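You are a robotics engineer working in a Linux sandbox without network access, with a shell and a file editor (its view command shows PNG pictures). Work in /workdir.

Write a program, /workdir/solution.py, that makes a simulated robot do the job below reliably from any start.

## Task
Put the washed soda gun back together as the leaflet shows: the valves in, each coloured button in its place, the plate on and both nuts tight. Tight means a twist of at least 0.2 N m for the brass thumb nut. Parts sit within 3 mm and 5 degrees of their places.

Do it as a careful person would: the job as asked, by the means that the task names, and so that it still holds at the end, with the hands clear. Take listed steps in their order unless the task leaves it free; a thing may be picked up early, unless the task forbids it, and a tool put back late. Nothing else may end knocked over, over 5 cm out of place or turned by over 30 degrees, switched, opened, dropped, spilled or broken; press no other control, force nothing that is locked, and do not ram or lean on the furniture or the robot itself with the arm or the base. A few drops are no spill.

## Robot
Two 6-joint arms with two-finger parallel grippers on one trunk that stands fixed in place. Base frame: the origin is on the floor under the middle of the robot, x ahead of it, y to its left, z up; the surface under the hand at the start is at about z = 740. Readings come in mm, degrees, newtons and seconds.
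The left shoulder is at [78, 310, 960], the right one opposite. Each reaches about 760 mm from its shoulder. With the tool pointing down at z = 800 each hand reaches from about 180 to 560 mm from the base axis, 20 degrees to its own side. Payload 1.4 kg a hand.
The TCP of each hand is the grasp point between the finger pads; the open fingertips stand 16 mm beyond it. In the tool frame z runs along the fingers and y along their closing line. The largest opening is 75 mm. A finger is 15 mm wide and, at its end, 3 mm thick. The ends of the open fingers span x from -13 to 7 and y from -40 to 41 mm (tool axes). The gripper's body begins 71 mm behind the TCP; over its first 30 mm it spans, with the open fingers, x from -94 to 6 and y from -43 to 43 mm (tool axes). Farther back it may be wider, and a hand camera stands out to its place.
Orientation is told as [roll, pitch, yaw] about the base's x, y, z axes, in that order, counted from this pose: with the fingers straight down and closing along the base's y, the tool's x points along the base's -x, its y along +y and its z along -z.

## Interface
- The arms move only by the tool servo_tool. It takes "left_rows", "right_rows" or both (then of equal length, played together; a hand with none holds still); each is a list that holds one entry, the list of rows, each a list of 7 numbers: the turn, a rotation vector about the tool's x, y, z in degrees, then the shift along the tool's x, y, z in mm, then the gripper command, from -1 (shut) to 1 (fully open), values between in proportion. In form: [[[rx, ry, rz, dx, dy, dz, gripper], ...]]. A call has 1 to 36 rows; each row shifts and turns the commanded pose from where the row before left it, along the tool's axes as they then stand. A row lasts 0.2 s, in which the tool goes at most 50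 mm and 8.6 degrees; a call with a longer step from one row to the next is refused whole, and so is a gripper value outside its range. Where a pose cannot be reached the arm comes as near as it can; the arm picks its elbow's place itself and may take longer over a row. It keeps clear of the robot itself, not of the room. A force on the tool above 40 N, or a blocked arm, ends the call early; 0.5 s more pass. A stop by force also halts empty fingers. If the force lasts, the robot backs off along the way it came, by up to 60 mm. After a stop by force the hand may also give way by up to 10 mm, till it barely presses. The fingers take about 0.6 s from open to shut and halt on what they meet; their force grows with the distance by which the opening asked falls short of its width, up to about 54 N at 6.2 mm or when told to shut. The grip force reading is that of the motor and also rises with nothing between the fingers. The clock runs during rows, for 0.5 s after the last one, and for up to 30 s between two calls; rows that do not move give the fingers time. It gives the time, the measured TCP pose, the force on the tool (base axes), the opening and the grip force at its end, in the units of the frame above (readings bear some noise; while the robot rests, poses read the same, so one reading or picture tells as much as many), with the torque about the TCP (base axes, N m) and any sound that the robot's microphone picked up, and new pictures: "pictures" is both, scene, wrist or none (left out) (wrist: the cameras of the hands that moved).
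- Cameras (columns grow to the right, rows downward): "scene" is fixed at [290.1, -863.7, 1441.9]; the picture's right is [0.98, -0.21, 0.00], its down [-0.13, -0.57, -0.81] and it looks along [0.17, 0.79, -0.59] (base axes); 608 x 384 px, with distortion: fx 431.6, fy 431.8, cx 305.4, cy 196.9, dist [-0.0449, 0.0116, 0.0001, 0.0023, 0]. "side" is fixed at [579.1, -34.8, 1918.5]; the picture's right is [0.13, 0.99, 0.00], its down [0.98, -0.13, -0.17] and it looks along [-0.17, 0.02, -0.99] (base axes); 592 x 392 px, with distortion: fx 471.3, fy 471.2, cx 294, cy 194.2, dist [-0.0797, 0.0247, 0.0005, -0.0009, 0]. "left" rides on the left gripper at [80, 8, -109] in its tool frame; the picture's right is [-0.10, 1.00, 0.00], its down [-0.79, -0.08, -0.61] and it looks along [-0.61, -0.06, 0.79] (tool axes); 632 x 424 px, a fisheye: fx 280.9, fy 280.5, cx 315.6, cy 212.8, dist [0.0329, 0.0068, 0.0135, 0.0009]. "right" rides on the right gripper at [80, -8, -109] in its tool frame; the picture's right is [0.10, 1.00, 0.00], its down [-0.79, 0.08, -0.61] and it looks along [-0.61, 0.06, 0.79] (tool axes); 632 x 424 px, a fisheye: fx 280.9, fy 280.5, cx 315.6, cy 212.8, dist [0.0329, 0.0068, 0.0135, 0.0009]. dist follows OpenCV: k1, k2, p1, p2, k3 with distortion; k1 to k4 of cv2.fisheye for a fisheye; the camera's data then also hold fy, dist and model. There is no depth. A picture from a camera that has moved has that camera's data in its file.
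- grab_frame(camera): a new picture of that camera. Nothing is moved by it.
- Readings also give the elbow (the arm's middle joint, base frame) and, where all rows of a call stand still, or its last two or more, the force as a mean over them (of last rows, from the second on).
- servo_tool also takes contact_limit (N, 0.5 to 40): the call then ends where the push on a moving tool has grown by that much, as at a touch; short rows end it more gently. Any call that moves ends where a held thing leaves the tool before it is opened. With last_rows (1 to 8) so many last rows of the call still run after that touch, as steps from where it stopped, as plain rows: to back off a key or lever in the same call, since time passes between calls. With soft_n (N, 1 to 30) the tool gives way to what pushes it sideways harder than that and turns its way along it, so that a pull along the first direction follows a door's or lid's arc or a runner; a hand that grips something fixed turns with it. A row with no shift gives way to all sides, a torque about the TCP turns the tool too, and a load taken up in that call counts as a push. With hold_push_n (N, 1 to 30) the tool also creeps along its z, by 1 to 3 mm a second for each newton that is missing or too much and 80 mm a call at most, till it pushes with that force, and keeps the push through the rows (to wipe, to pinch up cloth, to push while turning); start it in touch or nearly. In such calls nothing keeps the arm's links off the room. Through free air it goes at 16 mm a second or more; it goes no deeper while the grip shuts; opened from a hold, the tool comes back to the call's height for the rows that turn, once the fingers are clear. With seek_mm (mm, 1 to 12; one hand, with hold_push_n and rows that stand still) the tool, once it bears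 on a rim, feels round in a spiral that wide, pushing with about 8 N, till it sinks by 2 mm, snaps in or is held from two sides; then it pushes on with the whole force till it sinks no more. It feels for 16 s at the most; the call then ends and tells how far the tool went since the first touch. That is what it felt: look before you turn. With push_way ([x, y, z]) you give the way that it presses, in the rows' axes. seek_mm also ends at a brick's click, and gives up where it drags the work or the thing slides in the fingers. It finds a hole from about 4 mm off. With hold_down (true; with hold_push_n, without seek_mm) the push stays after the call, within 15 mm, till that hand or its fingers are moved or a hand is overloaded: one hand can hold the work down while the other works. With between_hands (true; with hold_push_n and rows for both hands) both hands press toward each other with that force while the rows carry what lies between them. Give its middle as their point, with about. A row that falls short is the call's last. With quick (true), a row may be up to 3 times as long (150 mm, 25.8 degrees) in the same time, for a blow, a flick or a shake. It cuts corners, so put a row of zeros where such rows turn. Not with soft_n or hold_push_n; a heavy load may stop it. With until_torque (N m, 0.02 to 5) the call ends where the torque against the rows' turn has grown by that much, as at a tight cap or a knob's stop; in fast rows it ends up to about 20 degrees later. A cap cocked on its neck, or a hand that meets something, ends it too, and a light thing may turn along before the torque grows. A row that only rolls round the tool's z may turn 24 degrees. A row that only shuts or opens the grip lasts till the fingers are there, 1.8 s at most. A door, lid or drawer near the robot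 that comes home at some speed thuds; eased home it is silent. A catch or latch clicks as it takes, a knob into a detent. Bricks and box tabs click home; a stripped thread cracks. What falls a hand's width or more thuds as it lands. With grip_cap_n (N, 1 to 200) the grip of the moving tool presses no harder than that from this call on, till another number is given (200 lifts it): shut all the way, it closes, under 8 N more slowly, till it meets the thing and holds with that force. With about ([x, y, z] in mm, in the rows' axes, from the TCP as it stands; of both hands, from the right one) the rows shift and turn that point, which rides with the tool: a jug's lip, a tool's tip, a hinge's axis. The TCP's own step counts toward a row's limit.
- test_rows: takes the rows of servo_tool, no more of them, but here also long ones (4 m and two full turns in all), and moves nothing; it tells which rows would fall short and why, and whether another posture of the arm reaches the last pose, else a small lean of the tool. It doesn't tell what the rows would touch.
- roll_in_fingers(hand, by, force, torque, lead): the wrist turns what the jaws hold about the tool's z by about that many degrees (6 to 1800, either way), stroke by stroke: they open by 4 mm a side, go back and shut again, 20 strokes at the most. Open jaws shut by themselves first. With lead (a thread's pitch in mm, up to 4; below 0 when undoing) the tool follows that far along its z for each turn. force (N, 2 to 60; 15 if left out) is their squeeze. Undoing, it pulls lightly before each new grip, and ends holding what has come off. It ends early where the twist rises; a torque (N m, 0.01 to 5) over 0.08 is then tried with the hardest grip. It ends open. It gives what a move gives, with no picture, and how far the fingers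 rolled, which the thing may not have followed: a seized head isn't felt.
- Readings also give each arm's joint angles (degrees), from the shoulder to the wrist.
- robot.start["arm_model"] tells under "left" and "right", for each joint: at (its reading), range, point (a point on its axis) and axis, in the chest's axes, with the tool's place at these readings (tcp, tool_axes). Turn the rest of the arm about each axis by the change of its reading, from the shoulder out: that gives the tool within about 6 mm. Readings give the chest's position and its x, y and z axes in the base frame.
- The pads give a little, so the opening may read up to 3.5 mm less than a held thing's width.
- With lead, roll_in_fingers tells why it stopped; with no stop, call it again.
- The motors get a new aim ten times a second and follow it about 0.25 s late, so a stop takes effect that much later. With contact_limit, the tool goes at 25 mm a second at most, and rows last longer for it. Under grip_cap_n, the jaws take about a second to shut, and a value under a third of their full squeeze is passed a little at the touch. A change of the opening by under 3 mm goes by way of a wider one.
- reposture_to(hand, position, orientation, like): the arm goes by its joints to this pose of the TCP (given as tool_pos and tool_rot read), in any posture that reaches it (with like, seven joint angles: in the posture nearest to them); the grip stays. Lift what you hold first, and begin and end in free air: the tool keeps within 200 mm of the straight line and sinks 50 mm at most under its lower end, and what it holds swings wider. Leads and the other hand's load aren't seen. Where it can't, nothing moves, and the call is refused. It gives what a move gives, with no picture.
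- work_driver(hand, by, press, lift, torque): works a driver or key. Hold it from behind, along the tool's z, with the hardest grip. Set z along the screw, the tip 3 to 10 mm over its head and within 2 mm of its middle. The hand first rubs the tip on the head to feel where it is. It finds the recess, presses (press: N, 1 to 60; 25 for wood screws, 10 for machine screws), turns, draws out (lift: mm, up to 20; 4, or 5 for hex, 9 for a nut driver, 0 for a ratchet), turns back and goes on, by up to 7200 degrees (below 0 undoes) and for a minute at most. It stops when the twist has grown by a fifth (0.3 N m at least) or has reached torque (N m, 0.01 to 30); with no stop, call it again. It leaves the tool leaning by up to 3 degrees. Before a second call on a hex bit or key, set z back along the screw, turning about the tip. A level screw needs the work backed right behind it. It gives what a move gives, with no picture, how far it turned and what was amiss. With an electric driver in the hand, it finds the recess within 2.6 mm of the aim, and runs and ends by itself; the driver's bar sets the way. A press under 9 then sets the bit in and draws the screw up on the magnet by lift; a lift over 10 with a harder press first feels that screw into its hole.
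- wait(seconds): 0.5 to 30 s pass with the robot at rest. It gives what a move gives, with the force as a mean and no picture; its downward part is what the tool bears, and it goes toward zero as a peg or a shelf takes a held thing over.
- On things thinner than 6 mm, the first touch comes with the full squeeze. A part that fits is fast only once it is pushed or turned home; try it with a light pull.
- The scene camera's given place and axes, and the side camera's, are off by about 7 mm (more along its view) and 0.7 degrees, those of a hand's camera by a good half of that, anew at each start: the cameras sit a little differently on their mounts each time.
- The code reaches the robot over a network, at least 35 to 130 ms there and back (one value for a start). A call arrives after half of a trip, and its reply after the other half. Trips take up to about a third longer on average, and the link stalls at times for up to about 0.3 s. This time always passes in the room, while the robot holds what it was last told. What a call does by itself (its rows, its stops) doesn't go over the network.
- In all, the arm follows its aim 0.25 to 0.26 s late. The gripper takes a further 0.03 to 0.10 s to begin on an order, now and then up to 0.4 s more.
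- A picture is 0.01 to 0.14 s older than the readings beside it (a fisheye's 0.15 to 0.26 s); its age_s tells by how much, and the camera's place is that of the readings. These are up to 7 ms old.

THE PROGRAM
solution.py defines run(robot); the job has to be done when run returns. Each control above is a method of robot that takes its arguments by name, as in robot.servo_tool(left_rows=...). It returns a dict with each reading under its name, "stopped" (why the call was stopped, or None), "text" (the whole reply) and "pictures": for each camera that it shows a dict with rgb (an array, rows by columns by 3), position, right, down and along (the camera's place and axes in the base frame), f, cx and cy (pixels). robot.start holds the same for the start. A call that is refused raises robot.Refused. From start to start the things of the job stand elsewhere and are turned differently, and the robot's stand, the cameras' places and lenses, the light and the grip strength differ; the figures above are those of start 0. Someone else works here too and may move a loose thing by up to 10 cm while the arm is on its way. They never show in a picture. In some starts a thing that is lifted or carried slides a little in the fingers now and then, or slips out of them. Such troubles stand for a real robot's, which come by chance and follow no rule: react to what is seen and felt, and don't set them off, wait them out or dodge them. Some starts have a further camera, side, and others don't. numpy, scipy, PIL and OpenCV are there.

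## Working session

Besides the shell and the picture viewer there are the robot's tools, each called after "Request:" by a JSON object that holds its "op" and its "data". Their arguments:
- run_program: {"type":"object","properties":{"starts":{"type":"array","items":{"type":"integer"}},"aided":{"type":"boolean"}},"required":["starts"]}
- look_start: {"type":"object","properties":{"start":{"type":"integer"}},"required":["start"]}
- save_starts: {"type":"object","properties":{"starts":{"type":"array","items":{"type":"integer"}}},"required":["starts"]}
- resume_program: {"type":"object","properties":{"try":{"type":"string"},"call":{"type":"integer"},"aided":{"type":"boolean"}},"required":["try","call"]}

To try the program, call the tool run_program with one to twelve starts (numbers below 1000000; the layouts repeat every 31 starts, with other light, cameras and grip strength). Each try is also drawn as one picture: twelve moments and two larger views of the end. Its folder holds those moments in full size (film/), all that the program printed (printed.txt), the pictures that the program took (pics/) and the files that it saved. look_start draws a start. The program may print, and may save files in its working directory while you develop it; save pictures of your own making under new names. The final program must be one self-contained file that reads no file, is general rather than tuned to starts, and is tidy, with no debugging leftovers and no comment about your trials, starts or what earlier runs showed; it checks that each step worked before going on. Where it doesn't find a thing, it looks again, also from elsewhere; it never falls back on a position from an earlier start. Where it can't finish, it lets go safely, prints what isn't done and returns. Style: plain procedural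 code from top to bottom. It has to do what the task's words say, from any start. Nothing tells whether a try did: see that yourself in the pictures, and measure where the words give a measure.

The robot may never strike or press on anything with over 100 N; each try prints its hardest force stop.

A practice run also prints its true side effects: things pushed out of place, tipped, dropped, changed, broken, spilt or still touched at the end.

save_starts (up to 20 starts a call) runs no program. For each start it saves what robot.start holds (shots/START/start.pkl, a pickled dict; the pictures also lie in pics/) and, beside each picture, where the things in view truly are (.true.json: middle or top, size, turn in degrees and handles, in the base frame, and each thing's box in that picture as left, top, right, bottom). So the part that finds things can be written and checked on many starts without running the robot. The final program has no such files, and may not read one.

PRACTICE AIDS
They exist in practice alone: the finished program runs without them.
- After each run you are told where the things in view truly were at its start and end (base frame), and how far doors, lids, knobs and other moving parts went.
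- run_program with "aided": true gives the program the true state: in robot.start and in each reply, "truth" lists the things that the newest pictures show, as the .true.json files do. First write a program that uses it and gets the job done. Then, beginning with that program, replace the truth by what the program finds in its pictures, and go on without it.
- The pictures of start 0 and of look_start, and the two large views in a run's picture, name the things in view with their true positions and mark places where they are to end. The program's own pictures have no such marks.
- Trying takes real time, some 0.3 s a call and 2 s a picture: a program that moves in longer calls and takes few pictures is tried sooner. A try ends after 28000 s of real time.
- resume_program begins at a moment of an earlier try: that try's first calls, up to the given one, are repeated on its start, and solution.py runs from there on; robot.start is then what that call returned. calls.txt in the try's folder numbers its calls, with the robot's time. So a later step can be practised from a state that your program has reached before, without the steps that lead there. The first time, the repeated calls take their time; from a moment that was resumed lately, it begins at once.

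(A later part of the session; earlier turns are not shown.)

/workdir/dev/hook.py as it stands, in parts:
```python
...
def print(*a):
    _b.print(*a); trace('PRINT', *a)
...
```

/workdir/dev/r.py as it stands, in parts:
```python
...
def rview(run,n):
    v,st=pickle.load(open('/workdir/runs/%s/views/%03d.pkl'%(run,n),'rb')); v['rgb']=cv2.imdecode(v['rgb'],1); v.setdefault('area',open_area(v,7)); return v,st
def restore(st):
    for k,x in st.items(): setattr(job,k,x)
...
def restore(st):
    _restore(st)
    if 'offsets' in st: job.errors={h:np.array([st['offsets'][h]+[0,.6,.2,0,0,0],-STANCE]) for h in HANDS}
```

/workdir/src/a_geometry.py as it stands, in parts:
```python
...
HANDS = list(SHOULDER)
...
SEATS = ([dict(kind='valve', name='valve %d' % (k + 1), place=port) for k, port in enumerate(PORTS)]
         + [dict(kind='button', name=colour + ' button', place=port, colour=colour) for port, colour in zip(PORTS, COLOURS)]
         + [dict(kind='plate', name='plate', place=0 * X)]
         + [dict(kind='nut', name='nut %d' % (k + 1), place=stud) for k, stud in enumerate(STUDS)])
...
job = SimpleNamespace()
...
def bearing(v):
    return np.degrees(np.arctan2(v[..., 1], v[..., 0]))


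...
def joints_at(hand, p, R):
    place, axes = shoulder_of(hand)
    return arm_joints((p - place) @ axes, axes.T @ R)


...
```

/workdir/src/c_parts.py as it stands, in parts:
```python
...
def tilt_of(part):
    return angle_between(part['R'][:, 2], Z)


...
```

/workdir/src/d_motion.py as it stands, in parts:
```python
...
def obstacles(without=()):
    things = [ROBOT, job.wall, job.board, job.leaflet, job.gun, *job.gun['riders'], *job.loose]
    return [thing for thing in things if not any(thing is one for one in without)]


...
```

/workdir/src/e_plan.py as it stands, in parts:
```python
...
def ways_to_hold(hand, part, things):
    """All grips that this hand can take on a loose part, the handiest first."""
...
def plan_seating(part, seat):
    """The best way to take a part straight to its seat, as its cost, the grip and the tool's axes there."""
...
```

```bash
cd /workdir/dev; cat > /tmp/a.py <<'E'
import sys; sys.path.insert(0,'/workdir/dev')
from r import *
v,st=rview('031_start18',131); restore(st)
import re
print(v['joints'] if 'joints' in v else v.keys())
v,st=rview('031_start18',130); restore(st)
part=[p for p in job.loose if p['kind']=='button' and p['p'][0]<280][0]
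print(part['p'],tilt_of(part),bearing(part['R'][:,2]))
for h in HANDS:
    for g in ways_to_hold(h,part,obstacles([part]))[:12]: print(h,g['heading'],g['lean'],g['p'],round(g['cost'],2),joints_at(h,g['p'],g['R'])[0], g['axis'])
c,g,R=plan_seating(part,SEATS[10]); print(c,g['heading'],g['lean'],g['p'],joints_at('right',g['p']+40*Z,g['R']))
v,st=rview('031_start1',160); restore(st)
print(job.plate['p'],bearing(job.plate['R'][:,0]),job.gun['p'],bearing(job.gun['R'][:,0]), [p['kind'] for p in job.loose])
for things in (obstacles([job.plate]),obstacles([job.plate,job.gun,*job.gun['riders']]),obstacles([job.plate,*job.gun['riders']])):
  print('--')
  for h in HANDS:
    for g in ways_to_hold(h,job.plate,things)[:12]: print(h,g['heading'],g['lean'],g['p'],round(g['cost'],2),joints_at(h,g['p'],g['R'])[0])
E
python /tmp/a.py; grep -h "meet the robot" ../runs/*/log.txt | cut -c1-330 | head -20
```

```text
[-41.66  53.    31.73  73.47   1.12  -0.05]
[ 266.68 -237.5   752.65] 34.02487785198111 157.5483556786866
right 337.54835567868656 -5.0 [ 267.38 -237.79  766.88] 0.46 [  9.37  22.45 136.42  26.43   2.87  31.71] [ 0.63 -0.   -0.78]
right 337.54835567868656 -10.0 [ 268.23 -238.14  766.99] 0.46 [  7.73  26.46 132.02  31.25   5.21  29.77] [ 0.69 -0.   -0.72]
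right 337.54835567868656 -25.0 [ 270.74 -239.18  766.57] 0.48 [  3.92  39.4  118.33  46.02  10.95  24.15] [ 0.86 -0.   -0.51]
right 337.54835567868656 -20.0 [ 269.91 -238.84  766.84] 0.5 [  5.02  34.96 122.97  41.04   9.23  25.99] [ 0.81 -0.   -0.59]
right 337.54835567868656 -15.0 [ 269.08 -238.49  766.98] 0.5 [  6.29  30.64 127.53  36.12   7.32  27.87] [ 0.75 -0.   -0.66]
right 327.54835567868656 -20.0 [ 269.5  -239.64  766.84] 0.54 [  1.96  33.4  125.86  38.52  11.24  32.74] [ 0.81 -0.   -0.59]
right 327.54835567868656 -15.0 [ 268.73 -239.15  766.98] 0.55 [  3.56  29.23 130.06  34.02   8.88  35.04] [ 0.75 -0.   -0.66]
right 327.54835567868656 -25.0 [ 270.25 -240.12  766.57] 0.58 [  0.57  37.73 121.56  43.14  13.38  30.47] [ 0.85 -0.   -0.52]
right 327.54835567868656 -10.0 [ 267.96 -238.66  766.99] 0.62 [  5.38  25.22 134.14  29.63   6.27  37.38] [ 0.69 -0.   -0.72]
right 337.54835567868656 -30.0 [ 271.55 -239.52  766.18] 0.63 [  2.97  43.94 113.63  51.05  12.5   22.31] [ 0.9  -0.   -0.44]
right 327.54835567868656 -30.0 [ 271.   -240.59  766.18] 0.72 [ -0.65  42.18 117.18  47.86  15.32  28.21] [ 0.9  -0.   -0.44]
right 337.54835567868656 0.0 [ 266.52 -237.43  766.64] 0.8 [ 11.25  18.66 140.73  21.65   0.27  33.7 ] [ 0.56 -0.   -0.83]
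5.501767676349671 497.54835567868656 -5.0 [ 263.33 -235.22  766.88] (array([  34.7 ,   -1.07,  151.88,   28.93,   -4.21, -102.89]), np.float64(15.114447991879459))
[391.63 155.45 761.41] -89.40688037089441 [432.83 -12.92 837.22] 55.94335336080703 ['plate', 'nut', 'nut']
--
left -89.40688037089441 15.0 [391.61 156.82 775.06] 0.7 [-23.07  32.81 111.84  30.   -14.08  65.57]
left -89.40688037089441 20.0 [391.6  157.8  775.17] 0.73 [-20.7   31.62 114.14  27.51 -18.91  67.43]
left -89.40688037089441 10.0 [391.62 155.85 774.8 ] 0.75 [-25.35  34.4  109.27  32.71  -9.38  63.68]
left -89.40688037089441 25.0 [391.59 158.8  775.15] 0.76 [-18.28  30.84 116.17  25.23 -23.87  69.29]
left -89.40688037089441 30.0 [391.58 159.8  775.  ] 0.8 [-15.81  30.47 117.92  23.17 -28.92  71.18]
left -89.40688037089441 35.0 [391.57 160.82 774.71] 0.84 [-13.34  30.55 119.36  21.35 -34.05  73.11]
left -89.40688037089441 40.0 [391.56 161.84 774.29] 0.89 [-10.89  31.07 120.49  19.8  -39.23  75.11]
left -89.40688037089441 45.0 [391.55 162.87 773.74] 0.94 [ -8.48  32.03 121.27  18.59 -44.44  77.24]
left -89.40688037089441 5.0 [391.63 154.89 774.42] 1.08 [-27.53  36.35 106.44  35.63  -4.83  61.77]
left 90.59311962910559 -35.0 [391.55 163.27 772.93] 1.34 [ -0.58  39.75 120.11  20.2  -35.02 -91.43]
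left -89.40688037089441 50.0 [391.54 163.91 773.07] 1.38 [ -6.15  33.43 121.69  17.77 -49.64  79.55]
left 90.59311962910559 -40.0 [391.54 164.14 772.3 ] 1.41 [  1.16  42.31 119.57  19.48 -40.   -89.26]
--
left -89.40688037089441 -15.0 [391.67 151.18 774.25] 0.61 [-35.02  47.12  92.39  50.05  11.63  53.52]
left -89.40688037089441 -10.0 [391.66 152.09 774.27] 0.62 [-33.35  43.99  96.31  46.04   7.78  55.7 ]
left -89.40688037089441 -20.0 [391.68 150.27 774.11] 0.62 [-36.56  50.54  88.18  54.33  15.29  51.24]
left -89.40688037089441 -5.0 [391.65 153.01 774.15] 0.63 [-31.54  41.16  99.96  42.29   3.75  57.79]
left -89.40688037089441 0.0 [391.64 153.95 773.91] 0.64 [-29.6   38.64 103.34  38.76  -0.45  59.81]
left -89.40688037089441 -25.0 [391.69 149.38 773.84] 0.65 [-37.96  54.26  83.67  58.91  18.76  48.84]
left -89.40688037089441 5.0 [391.63 154.89 774.42] 0.66 [-27.53  36.35 106.44  35.63  -4.83  61.77]
left -89.40688037089441 10.0 [391.62 155.85 774.8 ] 0.67 [-25.35  34.4  109.27  32.71  -9.38  63.68]
left -89.40688037089441 15.0 [391.61 156.82 775.06] 0.7 [-23.07  32.81 111.84  30.   -14.08  65.57]
left -89.40688037089441 -30.0 [391.7  148.5  773.45] 0.7 [-39.22  58.27  78.79  63.81  22.05  46.31]
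left -89.40688037089441 20.0 [391.6  157.8  775.17] 0.73 [-20.7   31.62 114.14  27.51 -18.91  67.43]
left -89.40688037089441 25.0 [391.59 158.8  775.15] 0.76 [-18.28  30.84 116.17  25.23 -23.87  69.29]
right 90.59311962910559 45.0 [391.7  148.02 773.74] 0.28 [ 47.46  54.24  82.53   7.52  29.45 -33.08]
right 90.59311962910559 40.0 [391.69 149.06 774.29] 0.28 [ 48.57  56.07  76.1   16.34  26.06 -34.22]
right 90.59311962910559 35.0 [391.68 150.08 774.71] 0.31 [ 49.68  58.7   68.66  25.21  22.68 -35.02]
right 90.59311962910559 30.0 [391.67 151.1  775.  ] 0.39 [ 50.78  62.3   59.85  34.42  19.32 -35.53]
right 90.59311962910559 25.0 [391.66 152.1  775.15] 0.61 [ 51.84  67.27  48.75  44.49  16.01 -35.78]
right 90.59311962910559 50.0 [391.72 146.99 773.07] 0.65 [ 46.35  53.15  88.15  -1.42  32.81 -31.54]
--
left -89.40688037089441 15.0 [391.61 156.82 775.06] 0.7 [-23.07  32.81 111.84  30.   -14.08  65.57]
left -89.40688037089441 20.0 [391.6  157.8  775.17] 0.73 [-20.7   31.62 114.14  27.51 -18.91  67.43]
left -89.40688037089441 10.0 [391.62 155.85 774.8 ] 0.75 [-25.35  34.4  109.27  32.71  -9.38  63.68]
left -89.40688037089441 25.0 [391.59 158.8  775.15] 0.76 [-18.28  30.84 116.17  25.23 -23.87  69.29]
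left -89.40688037089441 30.0 [391.58 159.8  775.  ] 0.8 [-15.81  30.47 117.92  23.17 -28.92  71.18]
left -89.40688037089441 35.0 [391.57 160.82 774.71] 0.84 [-13.34  30.55 119.36  21.35 -34.05  73.11]
left -89.40688037089441 40.0 [391.56 161.84 774.29] 0.89 [-10.89  31.07 120.49  19.8  -39.23  75.11]
left -89.40688037089441 45.0 [391.55 162.87 773.74] 0.94 [ -8.48  32.03 121.27  18.59 -44.44  77.24]
left -89.40688037089441 5.0 [391.63 154.89 774.42] 1.08 [-27.53  36.35 106.44  35.63  -4.83  61.77]
left 90.59311962910559 -35.0 [391.55 163.27 772.93] 1.34 [ -0.58  39.75 120.11  20.2  -35.02 -91.43]
left -89.40688037089441 50.0 [391.54 163.91 773.07] 1.38 [ -6.15  33.43 121.69  17.77 -49.64  79.55]
left 90.59311962910559 -40.0 [391.54 164.14 772.3 ] 1.41 [  1.16  42.31 119.57  19.48 -40.   -89.26]
   NOTE left hand out of reach, approached as far as the arm can row 1 (row 1: the arm would meet the robot's body; short by 12.0 mm and 0.0 degrees)
0/1 150 765 0 0 x 172.97 room 27.34 ball [ 87. 158. 882.] 24.0 left hand would fall short: row 4 (row 4: the arm would meet the robot's body; short by 4.0 mm and 0.0 degrees; no clear posture reaches the last pose
0/1 150 765 0 20 x 303.12 room 35.09 ball [182. 158. 846.] 24.0 left hand would fall short: row 4 (row 4: the arm would meet the robot's body; short by 4.0 mm and 0.0 degrees; no clear posture reaches the last pose
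0/1 150 765 0 45 x 321.72 room 18.82 ball [178. 158. 787.] 24.0 left hand would fall short: row 4 (row 4: the arm would meet the robot's body; short by 5.0 mm and 0.0 degrees; no clear posture reaches the last pose
0/1 150 765 -60 20 x 231.41 room 20.97 ball [178. 259. 846.] 24.0 left hand would fall short: row 4 (row 4: the arm would meet the robot's body; short by 7.0 mm and 0.0 degrees; no clear posture reaches the last pose
0/1 150 765 60 20 x 250.0 room 15.03 ball [183.  49. 846.] 24.0 left hand would fall short: row 4 (row 4: the arm would meet the robot's body; short by 5.0 mm and 0.0 degrees; no clear posture reaches the last pose
0/1 150 765 0 -35 x 154.38 room 43.88 ball [151. 158. 910.] 24.0 left hand would fall short: row 4 (row 4: the arm would meet the robot's body; short by 5.0 mm and 1.0 degrees; another posture of the arm reaches the
0/1 150 850 0 20 x 172.97 room 26.04 ball [ 52. 158. 931.] 24.0 left hand would fall short: row 4 (row 4: the arm would meet the robot's body; short by 4.0 mm and 0.0 degrees; no clear posture reaches the last pose
0/1 300 765 0 0 x 204.84 room 20.81 ball [119. 308. 882.] 24.0 left hand would fall short: row 4 (row 4: the arm would meet the robot's body; short by 4.0 mm and 0.0 degrees; no clear posture reaches the last pose
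0/1 300 765 0 20 x 300.47 room 23.34 ball [180. 308. 846.] 24.0 left hand would fall short: row 4 (row 4: the arm would meet the robot's body; short by 6.0 mm and 0.0 degrees; no clear posture reaches the last pose
0/1 300 765 0 45 x 321.72 room 4.22 ball [178. 308. 787.] 24.0 left hand would fall short: row 4 (row 4: the arm would meet the robot's body; short by 3.0 mm and 0.0 degrees; no clear posture reaches the last pose
0/1 300 765 -60 20 x 231.41 room 13.02 ball [178. 409. 846.] 24.0 left hand would fall short: row 4 (row 4: the arm would meet the robot's body; short by 7.0 mm and 0.0 degrees; no clear posture reaches the last pose
0/1 300 765 60 20 x 250.0 room 16.46 ball [183. 199. 846.] 24.0 left hand would fall short: row 4 (row 4: the arm would meet the robot's body; short by 5.0 mm and 0.0 degrees; no clear posture reaches the last pose
0/1 300 765 0 -35 x 151.72 room 38.33 ball [148. 308. 910.] 24.0 left hand would fall short: row 4 (row 4: the arm would meet the robot's body; short by 5.0 mm and 1.0 degrees; no clear posture reaches the last pose
0/1 300 850 0 20 x 260.62 room 24.3 ball [140. 308. 931.] 24.0 left hand would fall short: row 4 (row 4: the arm would meet the robot's body; short by 6.0 mm and 0.0 degrees; no clear posture reaches the last pose
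0/1 300 950 0 5 x 167.66 room 14.51 ball [  72.  308. 1059.] 24.0 left hand would fall short: row 4 (row 4: the arm would meet the robot's body; short by 5.0 mm and 0.0 degrees; no clear posture reaches the last pose
0/1 450 765 0 0 x 170.31 room 26.45 ball [ 84. 458. 882.] 24.0 left hand would fall short: row 4 (row 4: the arm would meet the robot's body; short by 4.0 mm and 0.0 degrees; no clear posture reaches the last pose
0/1 450 765 0 20 x 196.88 room 17.86 ball [ 76. 458. 846.] 24.0 left hand would fall short: row 4 (row 4: the arm would meet the robot's body; short by 4.0 mm and 0.0 degrees; no clear posture reaches the last pose
0/1 450 765 0 45 x 223.44 room 7.85 ball [ 80. 458. 787.] 24.0 left hand would fall short: row 4 (row 4: the arm would meet the robot's body; short by 6.0 mm and 0.0 degrees; no clear posture reaches the last pose
0/1 450 765 -60 20 x 226.09 room 11.23 ball [173. 559. 846.] 24.0 left hand would fall short: row 4 (row 4: the arm would meet the robot's body; short by 4.0 mm and 0.0 degrees; no clear posture reaches the last pose
```

```bash
cd /workdir; for s in 2 3 5 7 8 9 13 24 26; do echo "== $s"; grep "PRINT" runs/031_start$s/log.txt | cut -c1-130; done; T=$(grep -m1 "PRINT valve 6" runs/031_start13/log.txt | cut -d/ -f1); W=200 ./lg 031_start13 $((T-32)) $((T+5)) XXX
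```

```text
== 2
157/44 PRINT looking the table over: a button is not where it was
699/86 PRINT valve 3: the valve does not go on
1843/188 PRINT done
== 3
180/58 PRINT looking the table over: the button has left the fingers
920/118 PRINT red button: stopped in row 2 (right hand): the held thing left the tool; the commanded pose is now the measured one
1011/131 PRINT red button: the fingers did not shut on the thing as they should
1143/149 PRINT orange button: a button is not where it was
1910/175 PRINT done
== 5
469/64 PRINT blue button: the button has left the fingers
1419/99 PRINT done
== 7
475/45 PRINT valve 6: the valve does not go on
1428/80 PRINT done
== 8
812/90 PRINT plate: stopped in row 8 (right hand): the held thing left the tool; the commanded pose is now the measured one
1509/105 PRINT done
== 9
122/25 PRINT looking the table over: stopped in row 9 (right hand): the held thing left the tool; the commanded pose is now the me
744/87 PRINT green button: stopped in row 8 (right hand): the held thing left the tool; the commanded pose is now the measured one
904/140 PRINT green button: the fingers did not shut on the thing as they should
1683/169 PRINT done
== 13
522/102 PRINT valve 6: stopped in row 10 (left hand): the force on the tool passed its limit at 40 N (the readings are from after 
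572/110 PRINT valve 6: the fingers did not shut on the thing as they should
1946/176 PRINT done
== 24
1158/103 PRINT nut 2: a nut is not where it was
1557/116 PRINT done
== 26
171/55 PRINT looking the table over: a button is not where it was
825/100 PRINT yellow button: the fingers did not shut on the thing as they should
1712/127 PRINT done
v 491/101 . 183 l 10 [446. -54.7 869.3] off [1.5 0.2 7.1] F [1.5, -0.7, 1.0] Mz 0.0 w 10.3 
v 491/101 put 0 arm miss [-0.12 0.88 0.44]
v 492/101 . 184 l 2 [446.2 -54.3 869.] off [0.2 0.4 -0.3] F [-0.2, -0.2, -0.8] Mz -0.03 w 10.3 
v95 492/101 held [5.2 -0.09 24.71] axis [-0.45 -0. -0.89] moved [-0. 0.01 0.03] 0 at [450.39 -58.54 844.46] ('gun va', [440.0, -51.0, 843.0], 'tilt', 1, 'yaw', -76.0)
v95 492/101 gun [461.97 -65.59 839.4] moved [-0.32 0.06 -0.01] tilt 0.91 0.52
v95 492/101 off seat [-3.79 -0.27] over entry -8.65 tilt 0.34 yaw 80.26
v95 494/101 . 185 l 6 [446.6 -52.9 860.3] off [6.8 -6.2 14.7] F [0.2, -0.5, 3.3] Mz 0.0 w 10.3 
v95 495/101 . 186 l 2 [446.9 -54. 860.3] off [0.3 -1.1 0.1] F [1.6, -1.5, 1.8] Mz -0.03 w 10.3 
v96 495/101 held [5.21 -0.11 24.76] axis [-0.45 -0. -0.89] moved [0.01 -0.02 0.05] 0 at [451.21 -58.38 835.8] ('gun va', [440.0, -51.0, 835.0], 'tilt', 1, 'yaw', -76.0)
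v96 495/101 gun [462.37 -65.32 839.38] moved [0.39 0.26 -0.02] tilt 0.83 0.51
v96 495/101 off seat [-0.49 -0.02] over entry -17.27 tilt 0.18 yaw 80.28
v96 495/101 home 3 aside -0.04 high -0.13 along 1.19
v96 496/101 . 187 l 2 [447.2 -53.4 860.3] off [0.3 0.6 -0.1] F [0.7, -1.1, 1.0] Mz 0.0 w 22.3 
v96 498/101 . 188 l 6 [447.8 -53.7 894.6] off [-0.6 0.8 -11.7] F [0.6, 0.5, -0.6] Mz 0.02 w 22.3 
v97 498/101 gun [463.19 -64.73 839.38] moved [0.83 0.6 -0.] tilt 0.51 0.5
v97 498/102 seated 0.67 ('gun va', [440.0, -51.0, 834.0], 'tilt', 0, 'yaw', -76.0) ('soda g', [438.0, -81.0, 805.0], 'tilt', 0, 'yaw', -123.0)
v97 498/102 STEP valve 6
v97 498/102 FIT valve_6 [636.95 175.44 753.45] left -13.53 30.0
v97 502/102 . 189 l 13 [631.6 177. 824.] off [-1.2 0.6 7.] F [-3.2, 0.8, 0.8] Mz -0.01 w 24.4 
v98 502/102 sight valve [643. 173.01 753.38] moved [6.05 -2.42 -0.07] tilt 0.01 0.63 reverse 0.19 ('gun va', [625.0, 183.0, 753.0], 'tilt', 0, 'yaw', 123.0)
v98 504/102 . 190 l 9 [637. 174.6 774.6] off [0.2 2.7 5.9] F [-3.3, 0.3, 1.1] Mz 0.0 w 24.4 
v98 504/102 lower miss [1.74 -0.59 2.36] had [1.28 0.28 -0.08]
v98 507/102 . 191 l 10 [639.5 173.5 774.1] off [2. 1.8 4.6] F [-6.4, 1.1, 1.0] Mz 0.04 w 24.4 
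v98 507/102 lower miss [-0.7 0.51 2.85] had [1.89 0.07 0.74]
v98 509/102 . 192 l 10 [637.4 173.8 775.7] off [0.2 1.9 5.2] F [-3.2, -0.1, 0.4] Mz 0.01 w 24.4 
v98 509/102 lower miss [1.35 0.23 1.3] had [1.64 0.25 1.74]
v98 510/102 . 193 l 2 [637.3 174.8 776.1] off [-0.1 1. 0.4] F [-0.3, 0.7, 0.2] Mz -0.02 w 24.4 
v99 510/102 sight valve [647.17 172.82 753.31] moved [4.18 -0.19 -0.07] tilt 0.01 0.59 reverse 0.24 ('gun va', [625.0, 183.0, 753.0], 'tilt', 0, 'yaw', 123.0)
v99 510/102 take miss [5.61 -0.97 0.84]
v99 513/102 . 194 l 10 [640.8 174.2 773.6] off [-1.2 2.4 2.8] F [-5.3, 1.2, 1.0] Mz 0.01 w 24.4 
v99 513/102 lower miss [2.19 -0.32 3.26] had [2.12 0.33 2.2]
v99 516/102 . 195 l 10 [648.8 173. 784.1] off [6. 1.4 12.1] F [-5.9, 1.6, 0.8] Mz 0.01 w 24.4 
v99 516/102 lower miss [-5.81 0.87 -7.2] had [2.88 0.22 3.34]
v99 518/102 . 196 l 10 [640.7 173.9 774.7] off [-0.6 1.9 4.1] F [-5.5, 1.1, 0.1] Mz -0.01 w 24.4 
v99 518/102 lower miss [2.28 -0.02 2.19] had [1.48 0.52 1.94]
v99 521/102 . 197 l 10 [637.6 174.5 775.3] off [-4.5 2.6 4.] F [2.6, -0.2, -0.6] Mz -0.03 w 24.4 stopped in row 10 (left hand): the force on the tool passed its limit at 40 N (the readings are from af
v99 522/102 . 198 l 0 [638.3 174.9 777.1] off [16.1 -9.4 2.] F [-1.3, 0.1, 0.9] Mz -0.03 w 24.4 take command ('stops so far', '1, the hardest at 40 N')
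v99 522/102 PRINT valve 6: stopped in row 10 (left hand): the force on the tool passed its limit at 40 N (the readings are from after the stop); the commanded pose is now the measured one
v99 523/102 . 199 l 5 [642. 174.2 819.1] off [-2. 0.5 -10.7] F [5.2, -1.3, -1.7] Mz 0.01 w 24.4 ('stops so far', '1, the hardest at 40 N')
v99 527/102 . 200 l 12 [446.6 -48.6 950.3] off [1.5 0.7 -8.6] F [0.9, -0.6, -0.4] Mz 0.0 w 8.9 ('stops so far', '1, the hardest at 40 N')
```

```bash
cd /workdir/dev; cat s2.py s3.py; rm -f ../v/a.png; python s2.py 031_start13:98 031_start13:99; W=200 ../lg 031_start13 527 600 XXX 2>/dev/null| head -0; cd ..; W=200 ./lg 031_start13 527 600 | head -60
```

```text
from r import *
# s2.py run:n run:n ... whole views with things drawn
ims=[]
for a in sys.argv[1:]:
    run,n=a.split(':'); n=int(n)
    v,st=rview(run,n)
    try: st2=rview(run,n+1)[1]
    except Exception: st2=st
    restore(st); aim(v); T=list(st['loose'])+[st['gun'],st['board']]
    if st['held']: T.append(new_thing(st['held']['kind'],place_on(v,st['grip']['p']),v['R']@st['grip']['R']))
    im=draw(v,T,1,mask=False) if os.environ.get('RAW') is None else v['rgb'][...,::-1].copy()
    cv2.putText(im,a,(2,14),0,.5,(0,0,255)); ims.append(im)
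mont(ims,2,'/workdir/v/a.png')
from r import *
# s3.py run:n ... crops round the TCP
ims=[]; sc=int(os.environ.get('SC',3))
for a in sys.argv[1:]:
    run,n=a.split(':'); n=int(n); v,st=rview(run,n)
    try: st2=rview(run,n+1)[1]
    except Exception: st2=st
    restore(st); aim(v); T=[t for t in st2['loose'] if length(t['p']-v['p'])<90]+[st2['gun']]
    if st2['held'] and st['held']: T.append(new_thing(st2['held']['kind'],place_on(v,st2['grip']['p']),v['R']@st2['grip']['R']))
    im=draw(v,T,sc,mask=False); raw=cv2.resize(v['rgb'][...,::-1],None,fx=sc,fy=sc,interpolation=cv2.INTER_CUBIC)
    x,y=(project(v,place_on(v,[2,0,22]))*sc).astype(int); sl=np.s_[max(0,y-130):y+110,x-110:x+110]
    o=np.vstack([raw[sl],im[sl]]); cv2.putText(o,a[4:],(2,14),0,.5,(0,0,255)); ims.append(o)
mont(ims,6,'/workdir/v/a.png')
v101 535/105 fit gun [0.56 0.25 0.31 0.37 0.26 0.29 0.23 0.19 0.15 0.16 0.19 0.14] [463.01 -66.34 841.11] -122.92 ('soda g', [438.0, -81.0, 805.0], 'tilt', 0, 'yaw', -123.0)
v102 544/105 board moved [1.69 -0.3 -0.] [-0.01 -0. 0.22] 0.49 3
v103 548/106 look round [638.26 174.94 760.] 1.0 ('left', (192.52282622507622))
v104 550/107 look round [611.72 97.65 760.04] 0.12 ('left', (190.65841551864455))
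v105 552/107 look round [552.76 278. 750.] 0.15 ('left', (180.08842210161035))
v106 555/107 look round [551.55 68. 759.98] 0.12 ('left', (190.27289618561548))
v106 555/108 spot False [639. 172. 750.] 3 valve [639. 175. 753.] 0 0.5
v106 555/108 spot False [505. 242. 760.] 2 valve [503. 231. 764.] 0 -0.04
v106 555/108 FOUND valve [639.45 175.18 753.44] tilt 0.0 -138.5 0.5 [-0.08 -0.06 -0.34]
v106 555/109 gun cost 1.79 barred 0 options 0
v106 555/109 STEP valve 6
v106 555/109 FIT valve_6 [639.45 175.18 753.44] left -8.5 30.0
v107 559/109 sight valve [624.66 178.26 753.31] moved [-14.79 3.09 -0.13] tilt 0.0 0.53 reverse 0.24 ('gun va', [625.0, 183.0, 753.0], 'tilt', 0, 'yaw', 123.0)
v107 562/109 lower miss [4.09 0.39 2.4] had [0. 0. 0.]
v107 564/109 lower miss [-0.2 -0.29 -2.81] had [1.4 0.14 0.84]
v107 567/109 lower miss [-0.39 0.74 -1.59] had [1.33 0.04 -0.14]
v107 569/109 lower miss [-0.33 0.21 -0.15] had [1.19 0.3 -0.7]
v108 570/110 sight valve [629.57 175.87 753.33] moved [4.91 -2.4 0.02] tilt 0.0 0.18 reverse 0.26 ('gun va', [625.0, 183.0, 753.0], 'tilt', 0, 'yaw', 123.0)
v108 570/110 take miss [-0.06 -0.59 0.2]
v108 572/110 PRINT valve 6: the fingers did not shut on the thing as they should
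v110 586/112 fit gun [0.93 0.38 0.41 0.6 0.47 0.39 0.91 0.37 0.42 0.6 0.47 0.39] [463.14 -63.05 836.93] -122.98 ('soda g', [438.0, -81.0, 805.0], 'tilt', 0, 'yaw', -123.0)
v111 595/112 board moved [0.66 0.03 -0.] [-0. -0. 0.] 0.52 3
v112 599/113 look round [620.63 178.48 760.] 1.0 ('left', (182.766709332812))
```

View /workdir/v/a.png

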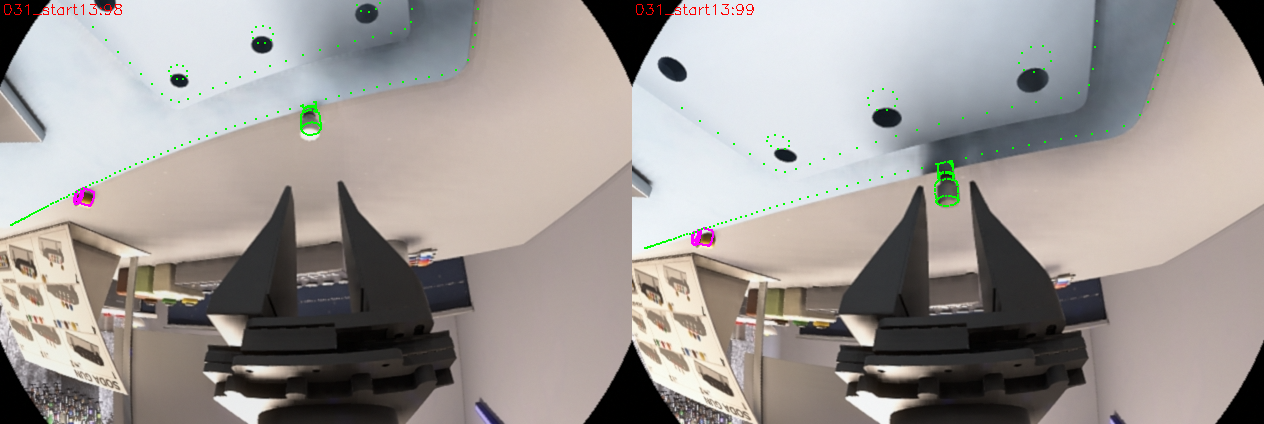

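```bash
cd /workdir; W=170 ./lg 031_start7 325 480 | grep -v "^v[0-9]* [0-9/]* gun \|lower miss" | cut -d' ' -f1,3- | head -90
```

```text
v73 held [6.72 0.12 23.37] axis [-0.25 -0. -0.97] moved [0.09 -0.07 0.07] 0 at [428.12 -10.26 859.27] ('gun va', [416.0, -11.0, 859.0], 'tilt', 1, 'yaw', 102.0)
v73 off seat [-4.89 -0.25] over entry 7.51 tilt 0.1 yaw -59.06
v73 put 0 arm miss [0.28 0.62 0.52]
v74 held [6.79 0.17 23.45] axis [-0.25 -0. -0.97] moved [0.08 0.05 0.08] 0 at [428.97 -11.3 843.55] ('gun va', [417.0, -12.0, 844.0], 'tilt', 1, 'yaw', 101.0)
v74 off seat [-1.92 -0.16] over entry -8.29 tilt 0.11 yaw -59.23
v75 held [6.67 0.13 23.37] axis [-0.24 -0. -0.97] moved [-0.12 -0.03 -0.08] 0 at [429.45 -10.77 834.97] ('gun va', [417.0, -12.0, 835.0], 'tilt', 1, 'yaw', 101.0)
v75 off seat [0.61 0.29] over entry -17.0 tilt 0.15 yaw -59.37
v75 home 3 aside -0.26 high -0.72 along 0.0
v76 seated 0.61 ('gun va', [417.0, -12.0, 834.0], 'tilt', 0, 'yaw', 101.0) ('soda g', [441.0, 8.0, 805.0], 'tilt', 0, 'yaw', 14.0)
v76 STEP valve 6
v76 FIT valve_6 [628.9 164.88 753.39] left -14.89 25.0
v77 sight valve [631.63 166.86 753.38] moved [2.73 1.98 -0.02] tilt 0.02 0.72 reverse 0.18 ('gun va', [618.0, 164.0, 753.0], 'tilt', 0, 'yaw', -28.0)
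v78 sight valve [632.74 164.22 753.28] moved [1.1 -2.64 -0.1] tilt 0.01 0.63 reverse 0.27 ('gun va', [618.0, 164.0, 753.0], 'tilt', 0, 'yaw', -28.0)
v78 take miss [1.66 -3.68 -0.35]
v79 sight valve [633.02 163.97 753.29] moved [0.28 -0.26 0.02] tilt 0.01 0.6 reverse 0.25 ('gun va', [618.0, 164.0, 753.0], 'tilt', 0, 'yaw', -28.0)
v79 take miss [-0.87 -1.07 1.7]
v80 held scores 0.48 0.47 1.21 0.0
v80 held [4.54 -0.11 20.49] axis [-0.42 -0. -0.91] moved [-0.81 -0.11 -0.53] 0 at [632.2 163.91 787.26] ('gun va', [616.0, 163.0, 787.0], 'tilt', 1, 'yaw', -28.0)
v81 held scores 0.7 0.7 0.0 0.0
v81 held [4.45 -0.07 20.42] axis [-0.43 -0. -0.9] moved [-0.09 0.04 -0.07] 0 at [453.75 -4.08 885.49] ('gun va', [440.0, -4.0, 887.0], 'tilt', 1, 'yaw', -51.0)
v82 held [4.34 -0.05 20.34] axis [-0.43 -0. -0.9] moved [-0.11 0.02 -0.09] 0 at [455.65 -0.69 858.85] ('gun va', [441.0, -1.0, 859.0], 'tilt', 2, 'yaw', -51.0)
v82 off seat [-7.69 2.65] over entry 7.59 tilt 0.31 yaw -49.56
v82 put 0 arm miss [-1.35 0.53 -0.56]
v83 held [4.28 -0.09 20.31] axis [-0.43 -0. -0.9] moved [-0.06 -0.03 -0.03] 0 at [458.12 -5.66 844.12] ('gun va', [444.0, -5.0, 845.0], 'tilt', 2, 'yaw', -51.0)
v83 off seat [-5.6 0.58] over entry -7.54 tilt 0.06 yaw -49.46
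v84 held [4.27 -0.11 20.31] axis [-0.44 -0. -0.9] moved [-0.01 -0.03 0.] 0 at [458.33 -5.34 838.73] ('gun va', [444.0, -5.0, 839.0], 'tilt', 2, 'yaw', -51.0)
v84 off seat [-3.68 0.03] over entry -13.29 tilt 0.42 yaw -49.99
v84 home 3 aside -0.18 high 4.05 along 0.36
v85 held [4.27 -0.14 20.33] axis [-0.44 -0. -0.9] moved [0. -0.02 0.01] 0 at [459.07 -5.8 838.85] ('gun va', [445.0, -5.0, 839.0], 'tilt', 2, 'yaw', -51.0)
v85 off seat [-3.93 -0.18] over entry -13.21 tilt 0.38 yaw -50.34
v85 home 7 aside 0.01 high 4.24 along 0.54
v85 put 0 arm miss [-1.66 0.13 -3.1]
v86 held [4.29 -0.19 20.31] axis [-0.44 -0. -0.9] moved [0.02 -0.06 -0.02] 0 at [458.7 -5.33 847.66] ('gun va', [445.0, -5.0, 848.0], 'tilt', 3, 'yaw', -51.0)
v86 off seat [-7.78 0.78] over entry -4.02 tilt 0.68 yaw -49.88
v87 held [4.28 -0.21 20.3] axis [-0.45 -0. -0.9] moved [-0.02 -0.02 -0.] 0 at [459.29 -5. 838.99] ('gun va', [445.0, -5.0, 839.0], 'tilt', 3, 'yaw', -51.0)
v87 off seat [-4.26 -0.29] over entry -13.22 tilt 0.74 yaw -50.5
v87 home 3 aside 0.08 high 4.43 along 0.89
v88 held [4.27 -0.24 20.31] axis [-0.45 -0. -0.89] moved [-0.01 -0.02 0.01] 0 at [459.36 -4.56 838.54] ('gun va', [445.0, -5.0, 839.0], 'tilt', 3, 'yaw', -51.0)
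v88 off seat [-3.93 -0.19] over entry -13.5 tilt 0.77 yaw -50.51
v88 home 7 aside -0.01 high 4.06 along 0.85
v88 put 0 arm miss [0.46 -0.78 -6.44]
v89 held [4.25 -0.18 20.3] axis [-0.45 -0. -0.89] moved [-0.02 0.05 -0.01] 0 at [457.94 -1.81 851.07] ('gun va', [444.0, -1.0, 852.0], 'tilt', 3, 'yaw', -51.0)
v89 off seat [-7.2 2.83] over entry -0.62 tilt 0.6 yaw -50.03
v89 put 0 arm miss [-1.05 0.35 -0.96]
v90 held [4.75 -0.15 19.54] axis [-0.45 -0. -0.89] moved [0.03 -0.01 0.05] 0 at [457.48 -5.36 844.95] ('gun va', [444.0, -5.0, 845.0], 'tilt', 3, 'yaw', -51.0)
v90 off seat [-5.51 0.48] over entry -6.93 tilt 0.25 yaw -49.81
v91 held [4.82 -0.18 19.59] axis [-0.45 -0. -0.89] moved [0.07 -0.03 0.06] 0 at [458.12 -5.3 839.35] ('gun va', [445.0, -5.0, 839.0], 'tilt', 4, 'yaw', -51.0)
v91 off seat [-3.51 -0.23] over entry -13.04 tilt 0.72 yaw -50.47
v91 home 3 aside 0.08 high 4.06 along 0.01
v92 held [4.82 -0.22 19.61] axis [-0.46 -0. -0.89] moved [-0. -0.03 0.02] 0 at [458.22 -4.82 838.85] ('gun va', [445.0, -5.0, 839.0], 'tilt', 4, 'yaw', -51.0)
v92 off seat [-3.43 -0.22] over entry -13.18 tilt 0.53 yaw -50.45
v92 home 7 aside 0.07 high 3.94 along 0.08
v92 put 0.8 arm miss [1.02 -0.02 -6.54]
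v93 held [4.79 -0.25 19.58] axis [-0.46 -0. -0.89] moved [-0.03 -0.03 -0.03] 0 at [457.61 -2.69 851.76] ('gun va', [444.0, -3.0, 852.0], 'tilt', 3, 'yaw', -51.0)
v93 off seat [-7.38 1.86] over entry -0.07 tilt 0.23 yaw -50.05
v93 put -0.8 arm miss [0.14 -0.19 -7.26]
v94 held [4.86 -0.28 19.49] axis [-0.46 -0.01 -0.89] moved [0.01 -0.04 -0.] 0 at [456.71 -3.01 851.62] ('gun va', [444.0, -3.0, 852.0], 'tilt', 3, 'yaw', -51.0)
v94 off seat [-7.23 1.51] over entry 0.09 tilt 0.21 yaw -49.73
v94 put 0 arm miss [-0.44 0.41 -2.2]
v95 held [4.74 -0.25 19.6] axis [-0.46 -0.01 -0.89] moved [-0.05 0.04 -0.01] 0 at [458.11 -4.04 846.46] ('gun va', [444.0, -5.0, 846.0], 'tilt', 4, 'yaw', -51.0)
v95 off seat [-6.2 0.36] over entry -5.34 tilt 0.75 yaw -49.54
v96 held [4.83 -0.28 19.67] axis [-0.46 -0.01 -0.89] moved [0.09 -0.03 0.07] 0 at [457.72 -4.95 838.93] ('gun va', [444.0, -5.0, 839.0], 'tilt', 4, 'yaw', -51.0)
v96 off seat [-3.19 -0.29] over entry -13.19 tilt 0.49 yaw -50.59
v96 home 3 aside 0.16 high 3.79 along -0.14
v97 held [4.84 -0.3 19.68] axis [-0.46 -0.01 -0.89] moved [0.01 -0.02 0.01] 0 at [458.77 -4.77 839.25] ('gun va', [445.0, -5.0, 839.0], 'tilt', 4, 'yaw', -51.0)
v97 off seat [-3.25 -0.35] over entry -13.32 tilt 0.45 yaw -50.59
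v97 home 7 aside 0.22 high 3.75 along 0.06
v97 put 0 arm miss [0.04 -0.35 -6.26]
v98 held [4.8 -0.24 19.65] axis [-0.46 -0.01 -0.89] moved [-0.03 0.06 -0.03] 0 at [458.15 -2.67 851.43] ('gun va', [445.0, -2.0, 852.0], 'tilt', 4, 'yaw', -51.0)
v98 off seat [-8.3 2.56] over entry -0.17 tilt 0.56 yaw -49.79
v98 put 1.5 arm miss [0.52 0.09 -0.95]
v99 held [4.88 -0.2 19.38] axis [-0.46 -0.01 -0.89] moved [-0.06 0.03 -0.03] 0 at [457.41 -4.84 844.85] ('gun va', [444.0, -5.0, 845.0], 'tilt', 4, 'yaw', -51.0)
v99 off seat [-5.3 0.14] over entry -7.26 tilt 0.07 yaw -50.16
v100 held [4.96 -0.22 19.45] axis [-0.46 -0.01 -0.89] moved [0.08 -0.02 0.07] 0 at [457.87 -4.68 839.15] ('gun va', [445.0, -5.0, 839.0], 'tilt', 4, 'yaw', -51.0)
v100 off seat [-3.14 -0.13] over entry -13.13 tilt 0.59 yaw -50.32
v100 home 3 aside -0.01 high 3.78 along -0.24
v101 held [5. -0.25 19.48] axis [-0.46 -0.01 -0.89] moved [0.04 -0.03 0.03] 0 at [457.84 -4.71 839.01] ('gun va', [445.0, -5.0, 839.0], 'tilt', 4, 'yaw', -51.0)
v101 off seat [-3.07 -0.29] over entry -13.15 tilt 0.58 yaw -50.53
v101 home 7 aside 0.16 high 3.73 along -0.28
v101 put -1.5 arm miss [1.16 -0.12 -6.89]
v102 held [5. -0.29 19.48] axis [-0.47 -0.01 -0.88] moved [0.01 -0.04 -0.01] 0 at [454.96 -1.5 851.77] ('gun va', [442.0, -1.0, 852.0], 'tilt', 4, 'yaw', -51.0)
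v102 off seat [-5.36 2.2] over entry -0.0 tilt 0.31 yaw -49.76
v102 put 0 arm miss [-0.73 -0.17 0.08]
v103 held [4.9 -0.22 19.42] axis [-0.47 -0.01 -0.88] moved [-0.11 0.07 -0.06] 0 at [457.49 -4.78 843.65] ('gun va', [444.0, -5.0, 844.0], 'tilt', 4, 'yaw', -51.0)
v103 off seat [-5. -0.2] over entry -8.38 tilt 0.15 yaw -50.32
v104 held [4.95 -0.22 19.45] axis [-0.47 -0.01 -0.88] moved [0.05 0.01 0.03] 0 at [457.84 -5.2 839.28] ('gun va', [445.0, -5.0, 839.0], 'tilt', 4, 'yaw', -51.0)
v104 off seat [-3.19 -0.16] over entry -13.16 tilt 0.47 yaw -50.37
v104 home 3 aside 0.03 high 3.79 along -0.15
v105 held [4.98 -0.23 19.48] axis [-0.47 -0.01 -0.88] moved [0.03 -0.01 0.03] 0 at [458. -4.69 839.13] ('gun va', [445.0, -5.0, 839.0], 'tilt', 4, 'yaw', -51.0)
v105 off seat [-3.25 -0.18] over entry -13.15 tilt 0.53 yaw -50.38
```

```bash
cd /workdir/dev; rm -f ../v/a.png; SC=4 python s3.py 031_start7:75 031_start7:80 031_start7:82 031_start7:84 031_start7:85 031_start7:104; cd ..; W=200 ./lg 031_start7 365 372 XXX | head -30
```

```text
v 365/42 . 171 l 2 [454.1 -2.1 858.8] off [0.6 0.1 0.8] F [0.2, -0.4, 1.2] Mz -0.03 w 10.3 
v84 365/42 held [4.27 -0.11 20.31] axis [-0.44 -0. -0.9] moved [-0.01 -0.03 0.] 0 at [458.33 -5.34 838.73] ('gun va', [444.0, -5.0, 839.0], 'tilt', 2, 'yaw', -51.0)
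v84 365/42 gun [425.71 2.66 838.22] moved [-0.05 0.83 0.27] tilt 0.57 0.47
v84 365/42 off seat [-3.68 0.03] over entry -13.29 tilt 0.42 yaw -49.99
v84 365/42 home 3 aside -0.18 high 4.05 along 0.36
v84 367/42 . 172 l 5 [453.7 -1.8 857.5] off [20.4 -16.8 32.4] F [0.2, -0.3, 8.5] Mz -0.03 w 10.3 
v84 368/42 . 173 l 3 [454.8 -2.5 858.9] off [1.1 -0.7 1.4] F [0.7, 0.5, 0.6] Mz -0.02 w 10.3 
v85 368/42 held [4.27 -0.14 20.33] axis [-0.44 -0. -0.9] moved [0. -0.02 0.01] 0 at [459.07 -5.8 838.85] ('gun va', [445.0, -5.0, 839.0], 'tilt', 2, 'yaw', -51.0)
v85 368/42 gun [426.32 2.37 838.19] moved [0.61 -0.29 -0.03] tilt 0.7 0.49
v85 368/42 off seat [-3.93 -0.18] over entry -13.21 tilt 0.38 yaw -50.34
v85 368/42 home 7 aside 0.01 high 4.24 along 0.54
v85 369/42 . 174 l 3 [455.3 -0.7 880.3] off [-1.3 3.2 -10.4] F [-1.8, 2.0, -2.0] Mz -0.03 w 10.3 
v85 372/42 . 175 l 10 [453.8 -2. 867.2] off [3.7 -0.9 10.4] F [0.5, -0.6, 0.8] Mz 0.0 w 10.3 
v85 372/42 put 0 arm miss [-1.66 0.13 -3.1]
```

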